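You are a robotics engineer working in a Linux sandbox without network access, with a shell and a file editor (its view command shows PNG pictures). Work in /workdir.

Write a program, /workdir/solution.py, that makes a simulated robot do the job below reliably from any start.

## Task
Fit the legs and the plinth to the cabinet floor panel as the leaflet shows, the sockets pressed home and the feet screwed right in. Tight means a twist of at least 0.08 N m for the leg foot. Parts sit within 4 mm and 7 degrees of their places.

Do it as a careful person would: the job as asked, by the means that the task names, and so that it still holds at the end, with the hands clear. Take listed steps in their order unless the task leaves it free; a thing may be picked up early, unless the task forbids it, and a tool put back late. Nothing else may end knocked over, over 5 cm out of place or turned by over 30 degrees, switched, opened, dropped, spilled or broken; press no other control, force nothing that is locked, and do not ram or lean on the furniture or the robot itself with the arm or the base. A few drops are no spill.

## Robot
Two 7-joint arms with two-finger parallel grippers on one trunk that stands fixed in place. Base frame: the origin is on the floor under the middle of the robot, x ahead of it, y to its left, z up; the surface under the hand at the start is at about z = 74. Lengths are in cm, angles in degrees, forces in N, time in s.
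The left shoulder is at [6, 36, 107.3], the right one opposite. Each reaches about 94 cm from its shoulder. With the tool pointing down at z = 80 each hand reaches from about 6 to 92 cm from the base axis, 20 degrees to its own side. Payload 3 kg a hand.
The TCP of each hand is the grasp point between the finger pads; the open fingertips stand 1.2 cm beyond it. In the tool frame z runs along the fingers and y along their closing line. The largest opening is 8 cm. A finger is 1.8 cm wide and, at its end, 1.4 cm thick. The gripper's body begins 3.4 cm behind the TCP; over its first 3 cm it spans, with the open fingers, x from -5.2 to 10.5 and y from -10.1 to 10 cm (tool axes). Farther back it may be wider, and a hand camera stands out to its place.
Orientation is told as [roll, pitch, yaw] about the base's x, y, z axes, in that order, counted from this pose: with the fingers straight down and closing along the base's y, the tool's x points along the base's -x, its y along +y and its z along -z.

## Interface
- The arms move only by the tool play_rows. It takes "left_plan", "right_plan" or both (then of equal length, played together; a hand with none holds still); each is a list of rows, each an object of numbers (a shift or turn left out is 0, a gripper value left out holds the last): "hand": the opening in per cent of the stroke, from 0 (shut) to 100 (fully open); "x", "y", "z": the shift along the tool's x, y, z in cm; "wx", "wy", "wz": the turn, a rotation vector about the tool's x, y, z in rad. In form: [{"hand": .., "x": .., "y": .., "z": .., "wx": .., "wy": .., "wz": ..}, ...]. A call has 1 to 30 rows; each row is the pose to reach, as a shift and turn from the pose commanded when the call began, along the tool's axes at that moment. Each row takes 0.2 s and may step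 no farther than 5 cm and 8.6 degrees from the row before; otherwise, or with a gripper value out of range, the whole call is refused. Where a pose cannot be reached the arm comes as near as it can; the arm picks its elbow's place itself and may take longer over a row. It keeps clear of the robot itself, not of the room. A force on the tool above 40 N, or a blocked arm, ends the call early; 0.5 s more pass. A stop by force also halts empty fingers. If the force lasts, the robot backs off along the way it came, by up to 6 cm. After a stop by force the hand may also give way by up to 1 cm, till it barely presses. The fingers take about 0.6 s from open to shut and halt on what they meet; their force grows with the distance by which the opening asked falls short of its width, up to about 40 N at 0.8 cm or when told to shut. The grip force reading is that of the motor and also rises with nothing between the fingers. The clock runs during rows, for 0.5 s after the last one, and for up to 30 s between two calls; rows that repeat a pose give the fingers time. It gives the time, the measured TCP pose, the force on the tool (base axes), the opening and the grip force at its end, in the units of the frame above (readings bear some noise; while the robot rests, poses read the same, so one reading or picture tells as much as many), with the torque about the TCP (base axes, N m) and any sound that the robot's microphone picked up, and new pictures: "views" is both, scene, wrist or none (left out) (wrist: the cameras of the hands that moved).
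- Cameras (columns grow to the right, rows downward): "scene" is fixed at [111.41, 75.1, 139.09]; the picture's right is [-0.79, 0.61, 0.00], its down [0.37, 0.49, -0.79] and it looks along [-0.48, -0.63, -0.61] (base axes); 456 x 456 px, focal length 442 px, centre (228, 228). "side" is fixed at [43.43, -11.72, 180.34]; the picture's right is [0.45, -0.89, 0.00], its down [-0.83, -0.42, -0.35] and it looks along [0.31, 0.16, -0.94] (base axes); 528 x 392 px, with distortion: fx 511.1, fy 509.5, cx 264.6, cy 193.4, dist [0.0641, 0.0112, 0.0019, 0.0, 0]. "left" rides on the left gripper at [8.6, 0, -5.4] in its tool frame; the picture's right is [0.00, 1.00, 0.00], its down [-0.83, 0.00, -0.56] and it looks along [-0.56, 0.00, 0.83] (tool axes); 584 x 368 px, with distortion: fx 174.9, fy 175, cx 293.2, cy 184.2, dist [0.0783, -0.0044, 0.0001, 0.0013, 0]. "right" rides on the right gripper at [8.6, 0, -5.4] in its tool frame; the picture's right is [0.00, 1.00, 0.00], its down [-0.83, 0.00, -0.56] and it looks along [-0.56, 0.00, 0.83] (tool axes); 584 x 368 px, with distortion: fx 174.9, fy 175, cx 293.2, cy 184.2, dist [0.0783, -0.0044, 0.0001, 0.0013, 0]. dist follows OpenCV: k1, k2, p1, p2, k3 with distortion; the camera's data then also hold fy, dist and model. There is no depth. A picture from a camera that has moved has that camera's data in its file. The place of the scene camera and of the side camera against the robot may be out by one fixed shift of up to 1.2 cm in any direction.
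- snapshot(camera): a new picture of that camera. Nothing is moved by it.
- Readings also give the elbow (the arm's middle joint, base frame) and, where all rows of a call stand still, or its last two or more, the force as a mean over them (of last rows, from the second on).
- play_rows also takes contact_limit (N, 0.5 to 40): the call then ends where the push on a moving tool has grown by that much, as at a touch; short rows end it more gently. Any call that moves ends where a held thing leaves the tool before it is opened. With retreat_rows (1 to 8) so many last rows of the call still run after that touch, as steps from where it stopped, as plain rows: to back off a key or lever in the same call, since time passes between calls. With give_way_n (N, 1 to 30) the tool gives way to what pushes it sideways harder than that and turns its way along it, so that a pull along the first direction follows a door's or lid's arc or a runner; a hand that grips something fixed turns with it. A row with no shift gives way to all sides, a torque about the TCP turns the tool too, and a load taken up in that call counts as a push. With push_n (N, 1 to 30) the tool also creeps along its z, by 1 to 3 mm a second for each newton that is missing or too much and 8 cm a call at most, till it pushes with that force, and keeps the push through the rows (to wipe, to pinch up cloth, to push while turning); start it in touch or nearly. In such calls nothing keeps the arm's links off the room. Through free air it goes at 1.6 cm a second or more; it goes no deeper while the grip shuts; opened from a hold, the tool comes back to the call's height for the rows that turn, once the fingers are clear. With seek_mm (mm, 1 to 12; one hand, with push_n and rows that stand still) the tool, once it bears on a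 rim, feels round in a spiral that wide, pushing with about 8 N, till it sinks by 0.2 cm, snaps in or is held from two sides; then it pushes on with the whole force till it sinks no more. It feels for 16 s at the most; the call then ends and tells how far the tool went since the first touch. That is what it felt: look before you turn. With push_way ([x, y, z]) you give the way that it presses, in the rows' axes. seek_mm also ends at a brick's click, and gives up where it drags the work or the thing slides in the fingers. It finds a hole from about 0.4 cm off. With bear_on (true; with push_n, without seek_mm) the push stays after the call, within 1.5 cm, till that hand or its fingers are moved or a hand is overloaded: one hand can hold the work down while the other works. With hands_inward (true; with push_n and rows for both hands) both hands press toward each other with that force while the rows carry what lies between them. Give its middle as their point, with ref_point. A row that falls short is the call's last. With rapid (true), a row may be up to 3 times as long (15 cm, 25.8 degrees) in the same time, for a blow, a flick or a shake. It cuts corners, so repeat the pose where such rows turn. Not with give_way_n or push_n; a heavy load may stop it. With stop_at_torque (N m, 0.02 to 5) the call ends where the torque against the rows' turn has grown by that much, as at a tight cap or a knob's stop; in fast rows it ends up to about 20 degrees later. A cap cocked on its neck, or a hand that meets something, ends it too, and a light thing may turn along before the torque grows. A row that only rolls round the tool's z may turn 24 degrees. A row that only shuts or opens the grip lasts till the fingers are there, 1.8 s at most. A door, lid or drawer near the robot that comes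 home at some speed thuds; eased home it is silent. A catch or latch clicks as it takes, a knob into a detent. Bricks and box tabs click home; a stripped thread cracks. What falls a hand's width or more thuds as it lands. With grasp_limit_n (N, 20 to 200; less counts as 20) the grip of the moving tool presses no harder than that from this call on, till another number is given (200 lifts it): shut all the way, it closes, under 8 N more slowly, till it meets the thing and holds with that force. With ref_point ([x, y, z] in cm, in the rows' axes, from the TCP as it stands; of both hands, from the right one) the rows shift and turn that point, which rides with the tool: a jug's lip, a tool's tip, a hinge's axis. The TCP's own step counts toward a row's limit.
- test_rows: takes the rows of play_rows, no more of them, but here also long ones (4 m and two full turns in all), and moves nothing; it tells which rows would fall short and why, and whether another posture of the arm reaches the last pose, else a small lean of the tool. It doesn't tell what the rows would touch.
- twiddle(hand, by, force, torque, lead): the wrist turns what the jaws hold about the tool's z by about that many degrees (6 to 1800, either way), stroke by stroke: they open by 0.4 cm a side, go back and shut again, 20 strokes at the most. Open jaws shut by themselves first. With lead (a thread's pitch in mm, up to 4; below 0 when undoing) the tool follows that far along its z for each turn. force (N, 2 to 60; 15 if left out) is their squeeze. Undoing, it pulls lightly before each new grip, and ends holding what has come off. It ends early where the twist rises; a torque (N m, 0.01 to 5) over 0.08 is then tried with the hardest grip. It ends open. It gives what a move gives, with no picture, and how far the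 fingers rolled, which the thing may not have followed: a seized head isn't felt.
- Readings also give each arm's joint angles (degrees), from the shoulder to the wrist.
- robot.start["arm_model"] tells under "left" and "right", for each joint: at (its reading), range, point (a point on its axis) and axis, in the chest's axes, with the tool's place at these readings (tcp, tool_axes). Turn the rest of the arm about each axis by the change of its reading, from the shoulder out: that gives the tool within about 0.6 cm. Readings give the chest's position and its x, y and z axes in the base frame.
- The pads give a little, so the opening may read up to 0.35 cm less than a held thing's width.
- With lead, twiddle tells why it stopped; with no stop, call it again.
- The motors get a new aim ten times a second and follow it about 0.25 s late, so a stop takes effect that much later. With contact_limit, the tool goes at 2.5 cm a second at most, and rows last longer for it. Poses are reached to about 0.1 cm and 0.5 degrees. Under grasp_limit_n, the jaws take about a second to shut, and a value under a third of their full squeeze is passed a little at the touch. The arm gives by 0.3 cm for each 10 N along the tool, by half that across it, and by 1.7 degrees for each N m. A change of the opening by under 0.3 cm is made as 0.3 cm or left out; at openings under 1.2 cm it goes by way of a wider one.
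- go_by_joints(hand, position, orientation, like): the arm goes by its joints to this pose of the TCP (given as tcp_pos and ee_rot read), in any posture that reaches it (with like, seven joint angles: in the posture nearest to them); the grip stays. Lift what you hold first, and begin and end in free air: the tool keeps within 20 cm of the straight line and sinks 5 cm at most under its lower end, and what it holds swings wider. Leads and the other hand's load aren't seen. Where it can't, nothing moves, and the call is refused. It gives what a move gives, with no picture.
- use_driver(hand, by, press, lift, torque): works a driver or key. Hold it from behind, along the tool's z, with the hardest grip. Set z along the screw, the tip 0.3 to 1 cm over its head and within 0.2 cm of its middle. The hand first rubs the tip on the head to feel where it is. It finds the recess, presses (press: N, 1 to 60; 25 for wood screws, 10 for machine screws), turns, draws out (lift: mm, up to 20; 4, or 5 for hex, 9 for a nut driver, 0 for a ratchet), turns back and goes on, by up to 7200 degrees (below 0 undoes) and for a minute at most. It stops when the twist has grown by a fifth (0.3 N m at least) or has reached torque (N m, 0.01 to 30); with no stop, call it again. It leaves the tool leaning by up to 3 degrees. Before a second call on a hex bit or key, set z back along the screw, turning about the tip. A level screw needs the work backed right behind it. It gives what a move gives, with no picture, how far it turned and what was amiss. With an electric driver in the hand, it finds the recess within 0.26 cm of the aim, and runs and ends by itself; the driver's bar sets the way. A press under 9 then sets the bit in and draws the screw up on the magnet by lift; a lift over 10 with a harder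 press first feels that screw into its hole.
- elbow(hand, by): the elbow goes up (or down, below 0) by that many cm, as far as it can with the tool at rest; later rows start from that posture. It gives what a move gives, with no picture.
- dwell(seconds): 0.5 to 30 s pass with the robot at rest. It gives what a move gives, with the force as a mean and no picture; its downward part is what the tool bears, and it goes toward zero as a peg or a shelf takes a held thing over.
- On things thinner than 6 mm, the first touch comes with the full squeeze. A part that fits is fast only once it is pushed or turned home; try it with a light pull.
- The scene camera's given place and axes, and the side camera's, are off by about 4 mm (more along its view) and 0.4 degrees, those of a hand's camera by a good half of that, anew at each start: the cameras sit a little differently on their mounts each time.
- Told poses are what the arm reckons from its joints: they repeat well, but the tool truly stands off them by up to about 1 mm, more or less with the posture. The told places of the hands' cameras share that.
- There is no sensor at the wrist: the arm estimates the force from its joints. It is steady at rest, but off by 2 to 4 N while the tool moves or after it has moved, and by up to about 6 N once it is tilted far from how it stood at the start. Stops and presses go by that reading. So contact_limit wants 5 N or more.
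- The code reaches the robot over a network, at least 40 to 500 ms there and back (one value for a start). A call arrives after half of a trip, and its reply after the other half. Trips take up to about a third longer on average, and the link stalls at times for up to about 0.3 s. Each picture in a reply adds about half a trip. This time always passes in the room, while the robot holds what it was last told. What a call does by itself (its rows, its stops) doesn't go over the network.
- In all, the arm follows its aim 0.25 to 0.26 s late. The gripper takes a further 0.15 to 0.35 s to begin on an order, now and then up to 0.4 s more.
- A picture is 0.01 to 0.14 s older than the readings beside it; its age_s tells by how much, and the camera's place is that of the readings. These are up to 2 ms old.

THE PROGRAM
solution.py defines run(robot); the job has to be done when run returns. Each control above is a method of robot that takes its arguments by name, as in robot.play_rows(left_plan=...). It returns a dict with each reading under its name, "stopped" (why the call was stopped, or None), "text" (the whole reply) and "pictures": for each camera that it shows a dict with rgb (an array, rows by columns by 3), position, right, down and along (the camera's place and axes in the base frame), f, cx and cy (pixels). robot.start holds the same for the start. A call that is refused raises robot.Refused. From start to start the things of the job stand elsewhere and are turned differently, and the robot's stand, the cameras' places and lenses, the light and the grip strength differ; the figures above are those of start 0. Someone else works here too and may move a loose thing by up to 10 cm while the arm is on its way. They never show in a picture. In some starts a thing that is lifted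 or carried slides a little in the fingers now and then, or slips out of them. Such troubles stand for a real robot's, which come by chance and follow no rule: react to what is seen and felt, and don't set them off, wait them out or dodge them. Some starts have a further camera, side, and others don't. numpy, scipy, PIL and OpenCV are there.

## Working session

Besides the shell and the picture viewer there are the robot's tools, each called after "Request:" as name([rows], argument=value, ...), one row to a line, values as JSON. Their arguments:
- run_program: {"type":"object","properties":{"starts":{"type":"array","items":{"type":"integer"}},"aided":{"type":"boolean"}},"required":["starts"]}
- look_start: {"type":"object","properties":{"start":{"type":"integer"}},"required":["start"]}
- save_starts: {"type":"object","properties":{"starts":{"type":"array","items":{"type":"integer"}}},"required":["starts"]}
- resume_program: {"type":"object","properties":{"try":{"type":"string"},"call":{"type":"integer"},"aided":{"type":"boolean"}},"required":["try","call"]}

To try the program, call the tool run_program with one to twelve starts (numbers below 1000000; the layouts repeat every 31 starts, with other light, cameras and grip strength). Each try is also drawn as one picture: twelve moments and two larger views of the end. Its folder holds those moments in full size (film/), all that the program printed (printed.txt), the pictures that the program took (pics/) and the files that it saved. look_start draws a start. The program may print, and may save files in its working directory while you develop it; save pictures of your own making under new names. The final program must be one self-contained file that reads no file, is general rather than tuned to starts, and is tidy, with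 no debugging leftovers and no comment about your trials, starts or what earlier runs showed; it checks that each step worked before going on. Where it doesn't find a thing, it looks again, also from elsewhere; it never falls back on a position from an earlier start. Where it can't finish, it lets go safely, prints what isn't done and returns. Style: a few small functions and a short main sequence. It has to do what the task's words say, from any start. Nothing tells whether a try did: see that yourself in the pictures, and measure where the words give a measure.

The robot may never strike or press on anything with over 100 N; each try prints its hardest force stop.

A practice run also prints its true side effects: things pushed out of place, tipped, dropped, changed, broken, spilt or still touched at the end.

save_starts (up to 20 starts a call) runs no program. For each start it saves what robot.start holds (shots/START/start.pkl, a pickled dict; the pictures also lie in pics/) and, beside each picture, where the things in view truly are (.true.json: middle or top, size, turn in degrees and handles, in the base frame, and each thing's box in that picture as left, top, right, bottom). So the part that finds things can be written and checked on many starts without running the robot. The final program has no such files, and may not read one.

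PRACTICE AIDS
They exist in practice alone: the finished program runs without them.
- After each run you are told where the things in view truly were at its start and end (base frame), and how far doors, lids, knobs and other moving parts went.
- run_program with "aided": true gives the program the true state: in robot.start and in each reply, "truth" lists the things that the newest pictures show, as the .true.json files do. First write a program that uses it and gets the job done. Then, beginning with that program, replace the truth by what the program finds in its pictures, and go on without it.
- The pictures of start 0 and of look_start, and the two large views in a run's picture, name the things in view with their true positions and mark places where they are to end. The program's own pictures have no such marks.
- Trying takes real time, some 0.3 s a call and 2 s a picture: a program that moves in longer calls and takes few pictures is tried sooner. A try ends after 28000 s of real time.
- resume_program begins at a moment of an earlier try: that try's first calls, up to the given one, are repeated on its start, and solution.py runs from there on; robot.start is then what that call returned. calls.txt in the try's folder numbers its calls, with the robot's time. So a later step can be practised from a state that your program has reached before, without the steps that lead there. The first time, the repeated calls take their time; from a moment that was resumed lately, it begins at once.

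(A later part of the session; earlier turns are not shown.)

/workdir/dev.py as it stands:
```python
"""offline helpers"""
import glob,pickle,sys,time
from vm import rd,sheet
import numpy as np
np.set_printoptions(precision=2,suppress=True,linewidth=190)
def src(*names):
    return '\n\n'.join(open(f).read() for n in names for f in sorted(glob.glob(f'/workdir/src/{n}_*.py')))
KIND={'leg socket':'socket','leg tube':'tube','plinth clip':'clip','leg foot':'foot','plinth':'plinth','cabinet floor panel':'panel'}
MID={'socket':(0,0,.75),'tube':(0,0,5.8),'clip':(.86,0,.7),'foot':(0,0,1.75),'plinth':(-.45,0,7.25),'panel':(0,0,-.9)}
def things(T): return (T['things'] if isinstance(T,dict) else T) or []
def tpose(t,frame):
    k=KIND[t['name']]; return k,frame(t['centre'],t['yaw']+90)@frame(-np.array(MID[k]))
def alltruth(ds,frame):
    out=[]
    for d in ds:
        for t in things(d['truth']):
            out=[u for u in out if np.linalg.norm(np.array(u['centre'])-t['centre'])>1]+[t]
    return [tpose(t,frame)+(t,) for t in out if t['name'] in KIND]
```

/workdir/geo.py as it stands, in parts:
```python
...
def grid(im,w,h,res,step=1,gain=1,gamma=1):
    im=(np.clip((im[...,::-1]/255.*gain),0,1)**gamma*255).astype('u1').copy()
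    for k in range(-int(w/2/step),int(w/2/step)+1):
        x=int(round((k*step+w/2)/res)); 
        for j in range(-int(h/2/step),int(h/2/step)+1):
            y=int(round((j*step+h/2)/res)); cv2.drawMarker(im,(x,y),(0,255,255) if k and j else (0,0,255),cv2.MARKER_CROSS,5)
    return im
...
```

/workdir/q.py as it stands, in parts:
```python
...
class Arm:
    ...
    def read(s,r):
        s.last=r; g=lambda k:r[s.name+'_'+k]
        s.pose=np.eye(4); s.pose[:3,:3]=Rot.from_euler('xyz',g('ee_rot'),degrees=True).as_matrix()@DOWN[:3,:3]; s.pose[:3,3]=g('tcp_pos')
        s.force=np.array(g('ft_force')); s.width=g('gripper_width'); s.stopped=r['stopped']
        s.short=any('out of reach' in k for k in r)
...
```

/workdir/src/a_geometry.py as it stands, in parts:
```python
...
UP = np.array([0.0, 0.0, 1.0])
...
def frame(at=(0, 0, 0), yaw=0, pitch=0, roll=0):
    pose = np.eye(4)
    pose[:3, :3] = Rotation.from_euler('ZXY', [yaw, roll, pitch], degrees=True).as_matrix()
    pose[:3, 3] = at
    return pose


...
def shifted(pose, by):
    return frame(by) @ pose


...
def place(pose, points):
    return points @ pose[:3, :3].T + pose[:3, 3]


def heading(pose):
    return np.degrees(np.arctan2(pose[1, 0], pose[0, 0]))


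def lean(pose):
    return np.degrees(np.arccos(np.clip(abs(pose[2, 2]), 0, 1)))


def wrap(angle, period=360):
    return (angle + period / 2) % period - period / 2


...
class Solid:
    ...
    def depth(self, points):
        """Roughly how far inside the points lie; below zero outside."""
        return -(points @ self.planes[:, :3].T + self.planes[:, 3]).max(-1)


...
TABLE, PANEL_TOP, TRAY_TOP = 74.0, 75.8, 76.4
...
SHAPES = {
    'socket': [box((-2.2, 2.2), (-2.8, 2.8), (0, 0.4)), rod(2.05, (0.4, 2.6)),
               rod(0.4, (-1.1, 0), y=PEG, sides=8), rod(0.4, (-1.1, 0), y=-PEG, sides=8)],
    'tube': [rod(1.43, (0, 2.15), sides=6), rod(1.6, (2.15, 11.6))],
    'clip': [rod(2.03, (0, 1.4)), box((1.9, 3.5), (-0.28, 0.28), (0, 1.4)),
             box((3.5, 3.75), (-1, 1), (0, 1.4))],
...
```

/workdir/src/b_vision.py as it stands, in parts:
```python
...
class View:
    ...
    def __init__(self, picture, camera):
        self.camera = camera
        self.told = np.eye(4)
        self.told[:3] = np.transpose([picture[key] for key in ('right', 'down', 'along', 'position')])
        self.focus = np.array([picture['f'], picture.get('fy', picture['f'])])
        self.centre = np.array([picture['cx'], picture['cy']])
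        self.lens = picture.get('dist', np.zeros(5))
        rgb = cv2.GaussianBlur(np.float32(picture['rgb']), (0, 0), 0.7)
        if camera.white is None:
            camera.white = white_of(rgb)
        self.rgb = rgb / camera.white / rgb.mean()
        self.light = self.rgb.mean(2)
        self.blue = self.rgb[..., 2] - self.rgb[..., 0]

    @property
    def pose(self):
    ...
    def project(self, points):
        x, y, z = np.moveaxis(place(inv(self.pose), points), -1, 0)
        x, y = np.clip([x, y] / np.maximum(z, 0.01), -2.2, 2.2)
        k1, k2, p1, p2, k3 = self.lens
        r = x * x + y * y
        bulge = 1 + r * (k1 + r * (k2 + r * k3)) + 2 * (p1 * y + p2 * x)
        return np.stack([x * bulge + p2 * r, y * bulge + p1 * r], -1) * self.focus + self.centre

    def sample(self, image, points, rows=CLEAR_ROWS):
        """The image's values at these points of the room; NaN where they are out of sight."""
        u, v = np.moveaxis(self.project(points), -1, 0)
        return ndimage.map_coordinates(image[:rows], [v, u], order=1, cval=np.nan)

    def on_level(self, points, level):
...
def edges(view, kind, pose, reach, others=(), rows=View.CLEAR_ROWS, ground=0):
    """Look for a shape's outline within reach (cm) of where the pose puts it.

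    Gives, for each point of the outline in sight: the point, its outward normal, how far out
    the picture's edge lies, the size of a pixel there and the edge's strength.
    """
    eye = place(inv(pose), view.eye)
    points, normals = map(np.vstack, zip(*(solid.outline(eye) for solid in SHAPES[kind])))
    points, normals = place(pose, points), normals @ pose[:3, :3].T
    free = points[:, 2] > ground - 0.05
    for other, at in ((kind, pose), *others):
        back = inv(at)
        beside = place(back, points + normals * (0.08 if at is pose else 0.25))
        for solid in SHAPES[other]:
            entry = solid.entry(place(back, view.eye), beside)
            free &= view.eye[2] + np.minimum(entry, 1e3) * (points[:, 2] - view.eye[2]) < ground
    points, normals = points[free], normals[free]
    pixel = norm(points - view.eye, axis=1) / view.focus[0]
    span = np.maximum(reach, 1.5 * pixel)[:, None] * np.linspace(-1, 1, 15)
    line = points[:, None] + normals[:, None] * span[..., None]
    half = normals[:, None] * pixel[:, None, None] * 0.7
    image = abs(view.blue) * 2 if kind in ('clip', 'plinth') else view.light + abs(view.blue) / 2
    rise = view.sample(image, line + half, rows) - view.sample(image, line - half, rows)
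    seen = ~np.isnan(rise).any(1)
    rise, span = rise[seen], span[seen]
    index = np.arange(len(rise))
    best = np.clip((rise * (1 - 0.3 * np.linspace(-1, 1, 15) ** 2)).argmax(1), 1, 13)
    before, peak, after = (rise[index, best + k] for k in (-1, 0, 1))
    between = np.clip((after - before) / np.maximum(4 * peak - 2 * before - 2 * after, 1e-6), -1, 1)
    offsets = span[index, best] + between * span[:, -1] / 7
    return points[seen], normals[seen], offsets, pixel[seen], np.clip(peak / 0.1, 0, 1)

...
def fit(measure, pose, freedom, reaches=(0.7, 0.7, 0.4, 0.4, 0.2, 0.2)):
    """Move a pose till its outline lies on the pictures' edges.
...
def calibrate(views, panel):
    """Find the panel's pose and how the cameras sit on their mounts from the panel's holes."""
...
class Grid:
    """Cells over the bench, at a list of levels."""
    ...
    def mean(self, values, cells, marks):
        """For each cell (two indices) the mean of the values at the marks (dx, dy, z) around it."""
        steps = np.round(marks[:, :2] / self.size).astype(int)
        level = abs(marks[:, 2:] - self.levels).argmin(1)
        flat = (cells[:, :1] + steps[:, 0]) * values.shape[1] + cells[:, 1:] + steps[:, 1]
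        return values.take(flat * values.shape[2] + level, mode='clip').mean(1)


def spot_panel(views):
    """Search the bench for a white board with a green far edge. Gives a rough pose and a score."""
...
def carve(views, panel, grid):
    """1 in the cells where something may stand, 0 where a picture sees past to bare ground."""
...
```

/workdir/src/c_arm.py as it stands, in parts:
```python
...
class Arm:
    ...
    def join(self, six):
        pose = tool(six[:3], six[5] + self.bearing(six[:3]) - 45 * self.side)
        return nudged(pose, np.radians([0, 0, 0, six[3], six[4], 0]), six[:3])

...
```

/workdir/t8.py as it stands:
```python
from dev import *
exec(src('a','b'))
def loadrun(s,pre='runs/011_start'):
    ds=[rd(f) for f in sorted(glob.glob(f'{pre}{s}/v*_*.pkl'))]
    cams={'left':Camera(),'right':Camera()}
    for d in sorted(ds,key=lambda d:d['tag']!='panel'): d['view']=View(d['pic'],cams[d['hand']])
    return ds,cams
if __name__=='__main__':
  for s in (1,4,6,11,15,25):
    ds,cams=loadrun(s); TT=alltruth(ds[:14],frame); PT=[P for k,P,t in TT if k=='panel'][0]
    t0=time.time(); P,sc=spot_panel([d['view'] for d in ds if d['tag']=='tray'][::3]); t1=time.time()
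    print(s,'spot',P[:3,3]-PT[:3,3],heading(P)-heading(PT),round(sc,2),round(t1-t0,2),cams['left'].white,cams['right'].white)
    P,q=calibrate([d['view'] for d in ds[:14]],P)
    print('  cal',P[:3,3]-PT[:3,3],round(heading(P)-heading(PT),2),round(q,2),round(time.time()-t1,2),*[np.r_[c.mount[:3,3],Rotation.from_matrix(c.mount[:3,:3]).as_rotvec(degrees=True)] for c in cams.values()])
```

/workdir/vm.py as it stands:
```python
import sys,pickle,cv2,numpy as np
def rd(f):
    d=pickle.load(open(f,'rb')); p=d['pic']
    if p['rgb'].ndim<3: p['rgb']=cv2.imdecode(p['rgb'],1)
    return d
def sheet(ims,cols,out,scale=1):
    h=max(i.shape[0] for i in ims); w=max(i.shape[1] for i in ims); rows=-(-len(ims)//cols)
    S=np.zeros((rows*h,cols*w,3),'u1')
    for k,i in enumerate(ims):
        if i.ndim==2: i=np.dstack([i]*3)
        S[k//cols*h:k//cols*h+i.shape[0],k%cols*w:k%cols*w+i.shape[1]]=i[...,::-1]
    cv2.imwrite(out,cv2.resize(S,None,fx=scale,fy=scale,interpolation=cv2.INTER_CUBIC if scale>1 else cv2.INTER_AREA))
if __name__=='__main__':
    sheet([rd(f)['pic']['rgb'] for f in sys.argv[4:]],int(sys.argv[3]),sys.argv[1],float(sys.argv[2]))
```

View /workdir/v/a.png

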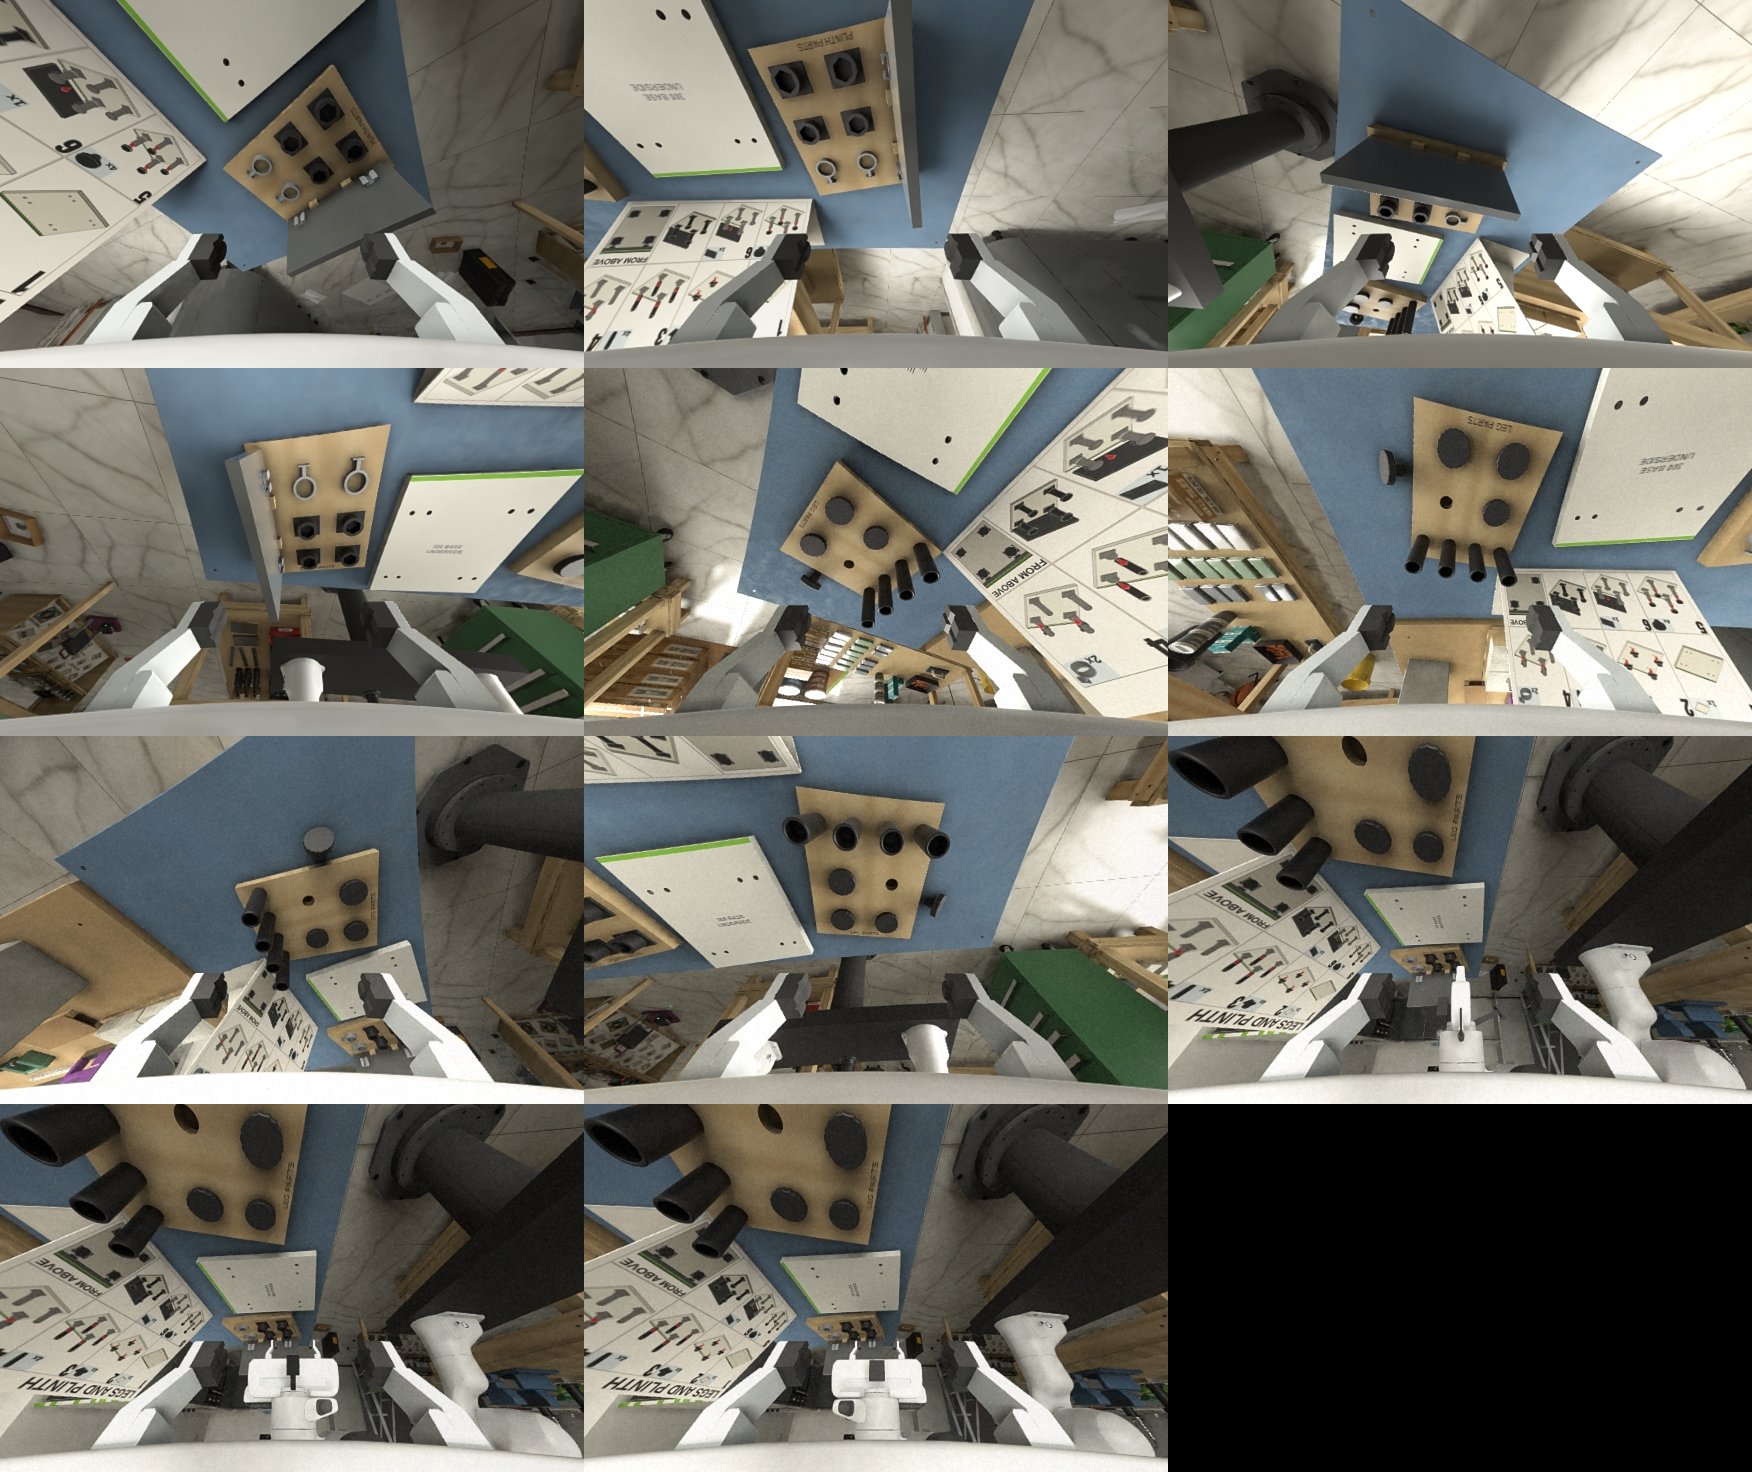

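```bash
cd /workdir && cat >> src/b_vision.py <<'EOF'


def resting(kind, pitch, ground=TABLE, roll=0):
    """The pose of a part that rests on the ground, turned over so far, its middle over the origin."""
    pose = frame(pitch=pitch, roll=roll)
    corners = place(pose, np.vstack([solid.corners for solid in SHAPES[kind]]))
    low, high = corners.min(0), corners.max(0)
    return shifted(pose, [-(low[0] + high[0]) / 2, -(low[1] + high[1]) / 2, ground - low[2]])


# The ways a loose part can lie: its kind, its pose at heading 0, the headings that look different.
STANCES = [
    ('socket', frame(TRAY_TOP * UP), range(0, 180, 15)),
    ('tube', frame((TRAY_TOP - 2.1) * UP), [0]),
    ('foot', frame((TRAY_TOP - 2.1) * UP), [0]),
    ('clip', resting('clip', 0, TRAY_TOP), range(0, 360, 15)),
    ('plinth', frame(TRAY_TOP * UP), range(0, 360, 3)),
    ('foot', resting('foot', 55), range(0, 360, 20)),
]
LEVELS = [74.7, 75.3, 76.0, 76.8, 77.5, 78.5, 80, 82.5, 85.2, 89]


def stencil(kind, pose):
    """Points inside a part that lies so, and points of the free space round it."""
    span = 15 if kind == 'plinth' else 7.5
    flat = np.arange(-span, span, 0.3)
    points = np.stack(np.meshgrid(flat, flat, LEVELS, indexing='ij'), -1)
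    own = place(inv(pose), points)
    inside = np.max([solid.depth(own) for solid in SHAPES[kind]], 0) > 0.05
    away = ndimage.distance_transform_edt(~inside.any(2))[..., None] * 0.3
    inside &= points[..., 2] > ground_under(kind, pose)
    if kind == 'clip':
        inside &= norm(own[..., :2], axis=-1) > 1.6
    round_it = (away > 0.5) & (away < 1.1) & inside.any((0, 1))
    return [marks[np.linspace(0, len(marks) - 1, 150).astype(int)] for marks in (points[inside], points[round_it])]


def ground_under(kind, pose):
    """The level that hides what is below it of a part: pegs, spigots and studs stand in holes."""
    return TRAY_TOP if lean(pose) < 10 else TABLE


def guesses(filled, grid):
    """Poses at which the filled cells look like a part, the best few of each stance."""
    low = filled[..., 3] * filled[..., 4]
    cells = np.argwhere((ndimage.uniform_filter(low, 13) > 0.25) & (ndimage.uniform_filter(low, 31) < 0.8))
    for kind, stance, yaws in STANCES:
        inner, outer = stencil(kind, stance)
        scores = np.array([2 * grid.mean(filled, cells, place(frame(yaw=yaw), inner)) - 1
                           - grid.mean(filled, cells, place(frame(yaw=yaw), outer)) for yaw in yaws])
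        for _ in range(7):
            turn, cell = np.unravel_index(scores.argmax(), scores.shape)
            if scores[turn, cell] < 0.3:
                break
            yield kind, frame([*grid.points[(*cells[cell], 0)][:2], 0], yaws[turn]) @ stance, scores[turn, cell]
            scores[:, norm(cells - cells[cell], axis=1) * grid.size < 3] = 0


def fit_part(views, kind, pose, others=(), freedom=(1, 1, 0.3, 3, 3, 15), **options):
    """Refine a loose part's pose."""
    ground = ground_under(kind, pose)
    return fit(lambda at, reach: [edges(view, kind, at, reach, others, ground=ground) for view in views],
               pose, freedom, **options)
EOF
cat > t9.py <<'EOF'
from t8 import *
for s in map(int,sys.argv[1:]):
    ds,cams=loadrun(s,'runs/012_start'); ds=ds[:16]; V=[d['view'] for d in ds]; P,sc=spot_panel(V); P,q=calibrate(V,P); TT=alltruth(ds,frame)
    PT=[P for k,P,t in TT if k=='panel'][0]
    print('==',s,P[:3,3]-PT[:3,3],round(heading(P)-heading(PT),2),round(q,2))
    g=Grid(.3,LEVELS); t0=time.time(); F=carve(V,P,g); t1=time.time(); G=list(guesses(F,g)); t2=time.time()
    out={}
    for kind,pose,sc in G:
        near=sorted(V,key=lambda v:norm(v.eye-pose[:3,3]))[:6]
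        p2,q=fit_part(near,kind,pose)
        c=place(p2,np.array(MID[kind],float)); k,T,t=min(TT,key=lambda x:norm(x[2]['centre']-c))
        e=c-t['centre']; ok=k==kind and norm(e)<1 and abs(lean(p2)-t['tilt'])<10
        out.setdefault(kind,[]).append(f"[{sc:.2f} {q:.2f} "+(f"{e} y{wrap(heading(p2)-heading(T),180 if k=='socket' else 360):.0f} l{lean(p2):.0f}]" if ok else f"X{k[:4] if norm(e)<3 else ''}]"))
    for k,o in out.items(): print(k,' '.join(o))
    print('t',round(t1-t0,1),round(t2-t1,1),round(time.time()-t2,1))
EOF
python3 t9.py 0 4 6 25
```

```text
== 0 [-0.01 -0.08 -0.  ] 0.32 1.0
socket [0.89 0.42 [-0.1   0.01 -0.02] y52 l0] [0.88 0.71 [-0.1   0.08 -0.03] y6 l1] [0.84 1.00 [-0.11  0.01  0.05] y1 l0] [0.84 0.31 [-0.05  0.01 -0.  ] y51 l0] [0.73 0.41 Xfoot] [0.64 0.39 Xfoot] [0.64 0.10 X]
tube [0.87 0.91 [ 0.   -0.01 -0.13] y9 l0] [0.84 0.93 [ 0.02 -0.   -0.21] y9 l0] [0.81 0.76 [-0.01  0.01 -0.23] y7 l0] [0.78 0.91 [ 0.06 -0.03 -0.25] y11 l0] [0.42 0.20 X] [0.41 0.19 X] [0.34 0.04 X]
foot [0.92 0.88 [0.05 0.03 0.01] y10 l1] [0.91 0.94 [ 0.   -0.   -0.03] y34 l0] [0.91 0.97 [ 0.01  0.03 -0.08] y10 l0] [0.77 0.44 Xsock] [0.73 0.36 Xsock] [0.71 0.34 Xsock] [0.64 0.40 Xsock] [0.94 0.52 [ 0.08 -0.07  0.08] y-103 l55] [0.56 0.32 Xsock] [0.55 0.30 Xsock] [0.55 0.31 Xsock] [0.52 0.23 Xsock] [0.51 0.51 Xfoot] [0.51 0.20 X]
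clip [0.87 0.63 [-0.1  -0.03  0.08] y1 l0] [0.85 0.93 [-0.09 -0.07  0.07] y1 l0] [0.62 0.27 Xsock] [0.55 0.30 Xsock] [0.54 0.30 Xsock] [0.52 0.23 Xfoot] [0.52 0.21 Xfoot]
plinth [0.60 0.76 [-0.05  0.02  0.03] y0 l0] [0.50 0.28 X] [0.46 0.06 X] [0.45 0.25 X] [0.44 0.14 X] [0.43 0.11 X] [0.42 0.23 X]
t 2.7 9.6 1.6
== 4 [-0.01 -0.15 -0.  ] -0.3 0.96
socket [0.87 0.47 [-0.01 -0.13 -0.  ] y56 l0] [0.86 0.99 [ 0.05  0.   -0.1 ] y-1 l0] [0.85 0.55 [-0.09 -0.11 -0.01] y71 l0] [0.81 0.42 [-0.06 -0.05 -0.02] y-68 l0] [0.79 0.47 Xfoot] [0.69 0.45 Xfoot] [0.66 0.53 Xfoot]
tube [0.75 0.90 [ 0.08 -0.04 -0.1 ] y2 l0] [0.73 0.90 [ 0.1   0.01 -0.13] y-1 l0] [0.66 0.87 [-0.02 -0.06 -0.28] y3 l1] [0.61 0.67 [ 0.01 -0.07 -0.25] y0 l1] [0.49 0.12 X] [0.37 0.22 X] [0.31 0.24 X]
foot [0.89 0.86 [0.12 0.02 0.11] y80 l0] [0.84 0.88 [ 0.05 -0.02 -0.07] y-0 l0] [0.79 0.84 [-0.01  0.09 -0.02] y-0 l0] [0.72 0.38 Xsock] [0.67 0.35 Xsock] [0.65 0.30 Xsock] [0.63 0.41 Xsock] [0.73 0.38 Xfoot] [0.70 0.60 [-0.01 -0.05 -0.16] y-144 l55] [0.58 0.24 Xsock] [0.58 0.31 Xsock] [0.57 0.33 Xsock] [0.56 0.33 X] [0.53 0.24 Xsock]
clip [0.90 0.95 [-0.02 -0.16  0.  ] y-1 l0] [0.85 0.89 [ 0.02 -0.17  0.12] y-2 l0] [0.59 0.30 Xfoot] [0.59 0.35 Xsock] [0.59 0.24 Xsock] [0.57 0.38 Xsock] [0.55 0.31 Xfoot]
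plinth [0.79 0.61 [-0.56 -0.2   0.05] y-0 l0] [0.53 0.61 Xplin] [0.52 0.30 X] [0.46 0.27 X] [0.46 0.23 X] [0.45 0.15 X] [0.44 0.20 X]
t 2.3 9.7 1.6
== 6 [-0.07  0.02 -0.  ] 0.17 0.97
socket [0.87 0.44 [ 0.02  0.11 -0.01] y-60 l0] [0.86 0.50 Xfoot] [0.84 0.35 [ 0.01 -0.01 -0.02] y26 l0] [0.84 0.50 [-0.07 -0.07 -0.03] y65 l0] [0.84 0.91 [ 0.04  0.14 -0.03] y1 l1] [0.75 0.36 Xfoot] [0.66 0.37 Xfoot]
tube [0.81 0.89 [-0.1   0.02 -0.12] y14 l0] [0.79 0.71 [-0.02 -0.09 -0.27] y11 l1] [0.77 0.81 [-0.09 -0.06 -0.15] y13 l1] [0.76 0.78 [-0.05 -0.1   0.11] y36 l1] [0.49 0.09 X] [0.46 0.19 X] [0.43 0.17 X]
foot [0.95 0.92 [ 0.02  0.04 -0.06] y13 l0] [0.92 0.95 [-0.08 -0.02  0.11] y-161 l0] [0.91 0.91 [ 0.01  0.   -0.03] y12 l0] [0.89 0.70 [-0.08  0.11  0.22] y133 l0] [0.69 0.35 Xsock] [0.68 0.36 Xsock] [0.65 0.47 Xsock] [0.89 0.47 Xfoot] [0.78 0.32 Xfoot] [0.64 0.33 Xsock] [0.61 0.31 Xsock] [0.58 0.31 Xsock] [0.53 0.27 Xsock] [0.53 0.20 X]
clip [0.88 0.95 [0.01 0.06 0.01] y1 l0] [0.88 0.84 [0.03 0.07 0.02] y1 l0] [0.65 0.30 Xsock] [0.53 0.27 Xsock] [0.52 0.46 Xsock] [0.51 0.21 Xfoot] [0.51 0.20 Xfoot]
plinth [0.62 0.80 [-0.08  0.22 -0.01] y0 l1] [0.54 0.20 X] [0.48 0.25 X] [0.47 0.18 X] [0.47 0.14 X] [0.47 0.16 X] [0.46 0.11 X]
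t 2.3 7.9 1.4
== 25 [ 0.04 -0.03  0.  ] -0.37 0.96
socket [0.87 0.59 [ 0.04  0.13 -0.09] y23 l0] [0.85 0.28 [ 0.25 -0.07  0.01] y-67 l0] [0.84 0.87 [ 0.06  0.04 -0.06] y0 l0] [0.80 0.43 [ 0.   -0.02 -0.03] y62 l0] [0.67 0.43 Xfoot] [0.65 0.47 Xfoot] [0.59 0.45 Xfoot]
tube [0.73 0.86 [ 0.01 -0.04 -0.16] y-1 l1] [0.62 0.81 [ 0.08  0.   -0.22] y-2 l1] [0.61 0.83 [ 0.04  0.02 -0.06] y1 l0] [0.56 0.83 [ 0.06  0.07 -0.25] y2 l0] [0.47 0.21 X] [0.32 0.08 X]
foot [0.81 0.91 [-0.05  0.03 -0.05] y1 l0] [0.80 0.97 [-0.03  0.05 -0.05] y1 l0] [0.79 0.99 [-0.07  0.03 -0.1 ] y1 l0] [0.76 0.90 [-0.07 -0.   -0.04] y-1 l0] [0.65 0.39 Xsock] [0.61 0.33 Xsock] [0.59 0.34 Xsock] [0.61 0.24 Xsock] [0.58 0.34 Xsock] [0.53 0.14 X] [0.52 0.26 X] [0.51 0.39 Xsock] [0.48 0.34 Xsock] [0.47 0.19 X]
clip [0.85 0.77 [ 0.03 -0.05  0.05] y-1 l0] [0.83 0.87 [ 0.08 -0.06  0.06] y-0 l0] [0.59 0.27 Xfoot] [0.59 0.26 Xfoot] [0.59 0.28 Xfoot] [0.59 0.26 Xfoot] [0.56 0.32 Xsock]
plinth [0.41 0.83 [ 0.06 -0.04 -0.  ] y0 l0] [0.40 0.16 X] [0.39 0.08 X] [0.38 0.12 X] [0.38 0.06 X] [0.38 0.13 X] [0.36 0.10 X]
t 2.0 8.2 1.3
```

```bash
cd /workdir && cat >> dev.py <<'EOF'
import cv2
def overlay(view,E,centre,half=70,z=3,gain=.6):
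    u=view.project(np.array(centre,float)); x0,y0=(u-half).astype(int)
    im=(np.clip(view.rgb*gain,0,1)**.7*255).astype('u1')
    im=cv2.warpAffine(im,np.array([[z,0,-x0*z],[0,z,-y0*z]],float),(2*half*z,2*half*z),flags=cv2.INTER_CUBIC)
    for p,n,o,px,st in E:
        for a,b,s in zip(view.project(p),view.project(p+n*o[:,None]),st):
            cv2.circle(im,tuple(((a-[x0,y0])*z).round().astype(int)),1,(255,0,0),-1)
            if s>.5: cv2.circle(im,tuple(((b-[x0,y0])*z).round().astype(int)),1,(0,255,0),-1)
    return im
EOF
cat > t10.py <<'EOF'
from t8 import *
ims=[]
for s in (1,4):
    ds,cams=loadrun(s); V=[d['view'] for d in ds[:14]]; P,sc=spot_panel(V); P,q=calibrate(V,P); TT=alltruth(ds[:14],frame); done=[]
    for d in ds:
        if d['tag'] not in('hover','lying'): continue
        k,T,t=min(TT,key=lambda x:norm(x[2]['centre'][:2]-d['pose'][:2,3]))
        if (k,d['tag']) in done or k=='plinth': continue
        done.append((k,d['tag'])); v=d['view']
        if d['tag']=='lying':
            vs=[v]+sorted(V,key=lambda v:norm(v.eye-T[:3,3]))[:4]
            T,q=max((fit_part(vs,k,frame([*t['centre'][:2],0],y)@resting('foot',55)) for y in range(0,360,20)),key=lambda x:x[1]); print(T[:3,3],lean(T),q)
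        else: T,q=fit_part([v],k,T,freedom=(1,1,.001,.001,.001,5))
        print(k,q,place(T,np.array(MID[k],float))-t['centre'])
        ims.append(overlay(v,[edges(v,k,T,.3,ground=ground_under(k,T))],t['centre'],55 if k!='tube' else 82,3 if k!='tube' else 2))
sheet(ims,5,'v/a.png')
EOF
python3 t10.py
```

```text
socket 0.85714287 [ 0.07  0.09 -0.  ]
tube 0.79679215 [-0.06  0.01 -0.  ]
clip 0.9807692 [0.03 0.06 0.  ]
foot 0.79557854 [ 0.04  0.06 -0.  ]
[ 65.66 -27.37  74.7 ] 55.477753657823364 0.41092417
foot 0.41092417 [-0.    0.21 -0.11]
socket 0.8974359 [-0.06  0.12 -0.  ]
tube 0.79960227 [ 0.12 -0.04 -0.  ]
clip 0.98 [-0.05 -0.12  0.  ]
[ 57.85 -11.76  74.65] 55.66833419311027 0.6400959
foot 0.6400959 [ 0.11  0.02 -0.17]
foot 0.7373427 [ 0.12  0.08 -0.  ]
```

View /workdir/v/a.png

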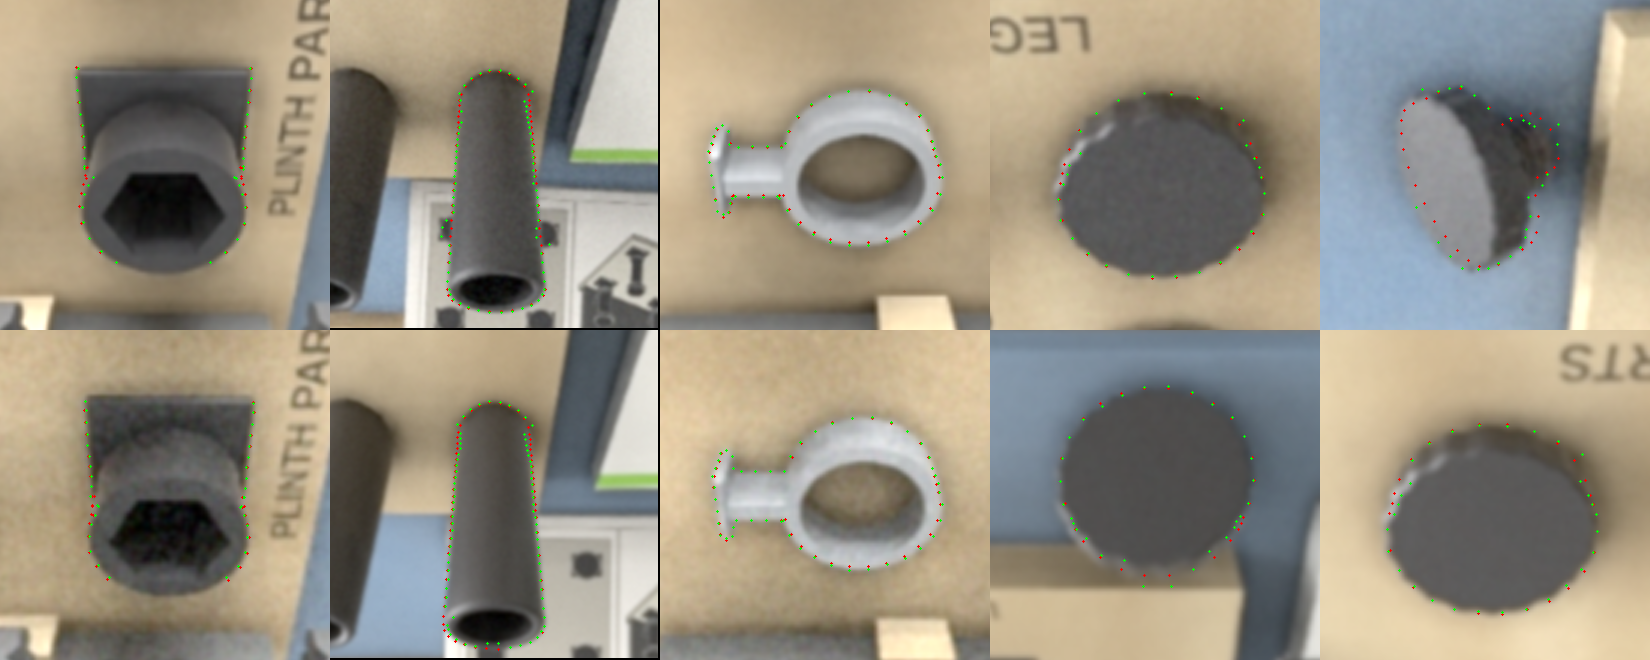

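```bash
cd /workdir && python3 - <<'EOF'
import re
s=open('src/b_vision.py').read()
s=s.replace("""    image = abs(view.blue) * 2 if kind in ('clip', 'plinth') else view.light + abs(view.blue) / 2
    rise = view.sample(image, line + half, rows) - view.sample(image, line - half, rows)
""","""    outer, inner = view.sample(view.cues, np.array([line + half, line - half]), rows)
    rise = norm(np.maximum(outer - inner, 0), axis=-1)
""")
s=s.replace("""        self.blue = self.rgb[..., 2] - self.rgb[..., 0]
""","""        self.blue = self.rgb[..., 2] - self.rgb[..., 0]
        self.cues = np.dstack([self.light, 2 * abs(self.blue)])  # all round is lighter or more coloured than a part
""")
s=s.replace("""        u, v = np.moveaxis(self.project(points), -1, 0)
        return ndimage.map_coordinates(image[:rows], [v, u], order=1, cval=np.nan)
""","""        spots = np.float32(self.project(points)).reshape(-1, 2)
        sheet = np.resize(spots, (len(spots) // 256 + 1, 256, 2))
        values = cv2.remap(image[:rows], sheet, None, cv2.INTER_LINEAR, borderValue=(np.nan,) * 4)
        return values.reshape(-1, *image.shape[2:])[:len(spots)].reshape(points.shape[:-1] + image.shape[2:])
""")
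s=s.replace("free = points[:, 2] > ground - 0.05","free = points[:, 2] > ground - 0.25")
open('src/b_vision.py','w').write(s)
EOF
cat > t10.py <<'EOF'
from t8 import *
ims=[]
for s in (1,11):
    ds,cams=loadrun(s); V=[d['view'] for d in ds[:14]]; P,sc=spot_panel(V); P,q=calibrate(V,P); TT=alltruth(ds[:14],frame); n=0
    for d in ds:
        if d['tag']!='carried' or d['hand']!='right' or abs(d['width']-3.2)>.2: continue
        n+=1
        if n not in (1,3): continue
        k,T,t=min(alltruth([d],frame),key=lambda x:norm(x[2]['centre']-d['pose'][:3,3])); v=d['view']
        T,q=fit(lambda at,r:[edges(v,k,at,r,rows=335)],T,(.2,.2,.2,.5,.5,.01))
        side=d['pose'][:3,1]; res=.02
        y,z=np.meshgrid(np.arange(-3,3,res),np.arange(12.5,-1,-res)); pts=T[:3,3]+y[...,None]*side+z[...,None]*T[:3,2]
        im=(np.clip(np.nan_to_num(v.sample(v.rgb,pts,368))*.8,0,1)**.6*255).astype('u1').copy()
        for zz in range(0,13): cv2.putText(im,f'-{zz}',(0,int((12.5-zz)/res)+4),0,.4,(255,255,0))
        e=edges(v,k,T,.35,rows=335); own=place(inv(T),e[0])
        print(s,q,' '.join(f'{a}:{np.median(e[2][(own[:,2]>=a)&(own[:,2]<a+1)]):.2f}' for a in range(-1,12) if ((own[:,2]>=a)&(own[:,2]<a+1)).any()))
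        ims+=[im,overlay(v,[e],place(T,np.array([0,0,1.5])),28,6)] if n==1 else [im]
sheet(ims,6,'v/a.png',.9)
EOF
python3 t10.py
```

```text
1 0.6200947 0:-0.01 1:0.07 2:0.03 3:-0.01 4:0.32 5:0.00 6:0.00 7:0.10 8:0.02 9:0.15 10:0.08 11:0.00
1 0.8392648 0:-0.02 1:0.06 2:0.02 3:-0.00 4:-0.00 5:-0.00 6:-0.00 7:0.00 8:0.00 9:0.13 10:0.16 11:-0.05
11 0.8878362 0:-0.01 1:0.07 2:0.00 3:-0.00 4:0.00 5:0.00 6:0.01 7:0.01 8:0.01 9:0.16 10:0.16 11:-0.00
11 0.7719478 -1:-0.08 0:-0.03 1:0.07 2:0.01 3:-0.00 4:0.01 5:0.00 6:0.00 7:0.00 8:0.00 9:0.15 10:0.14 11:0.00
```

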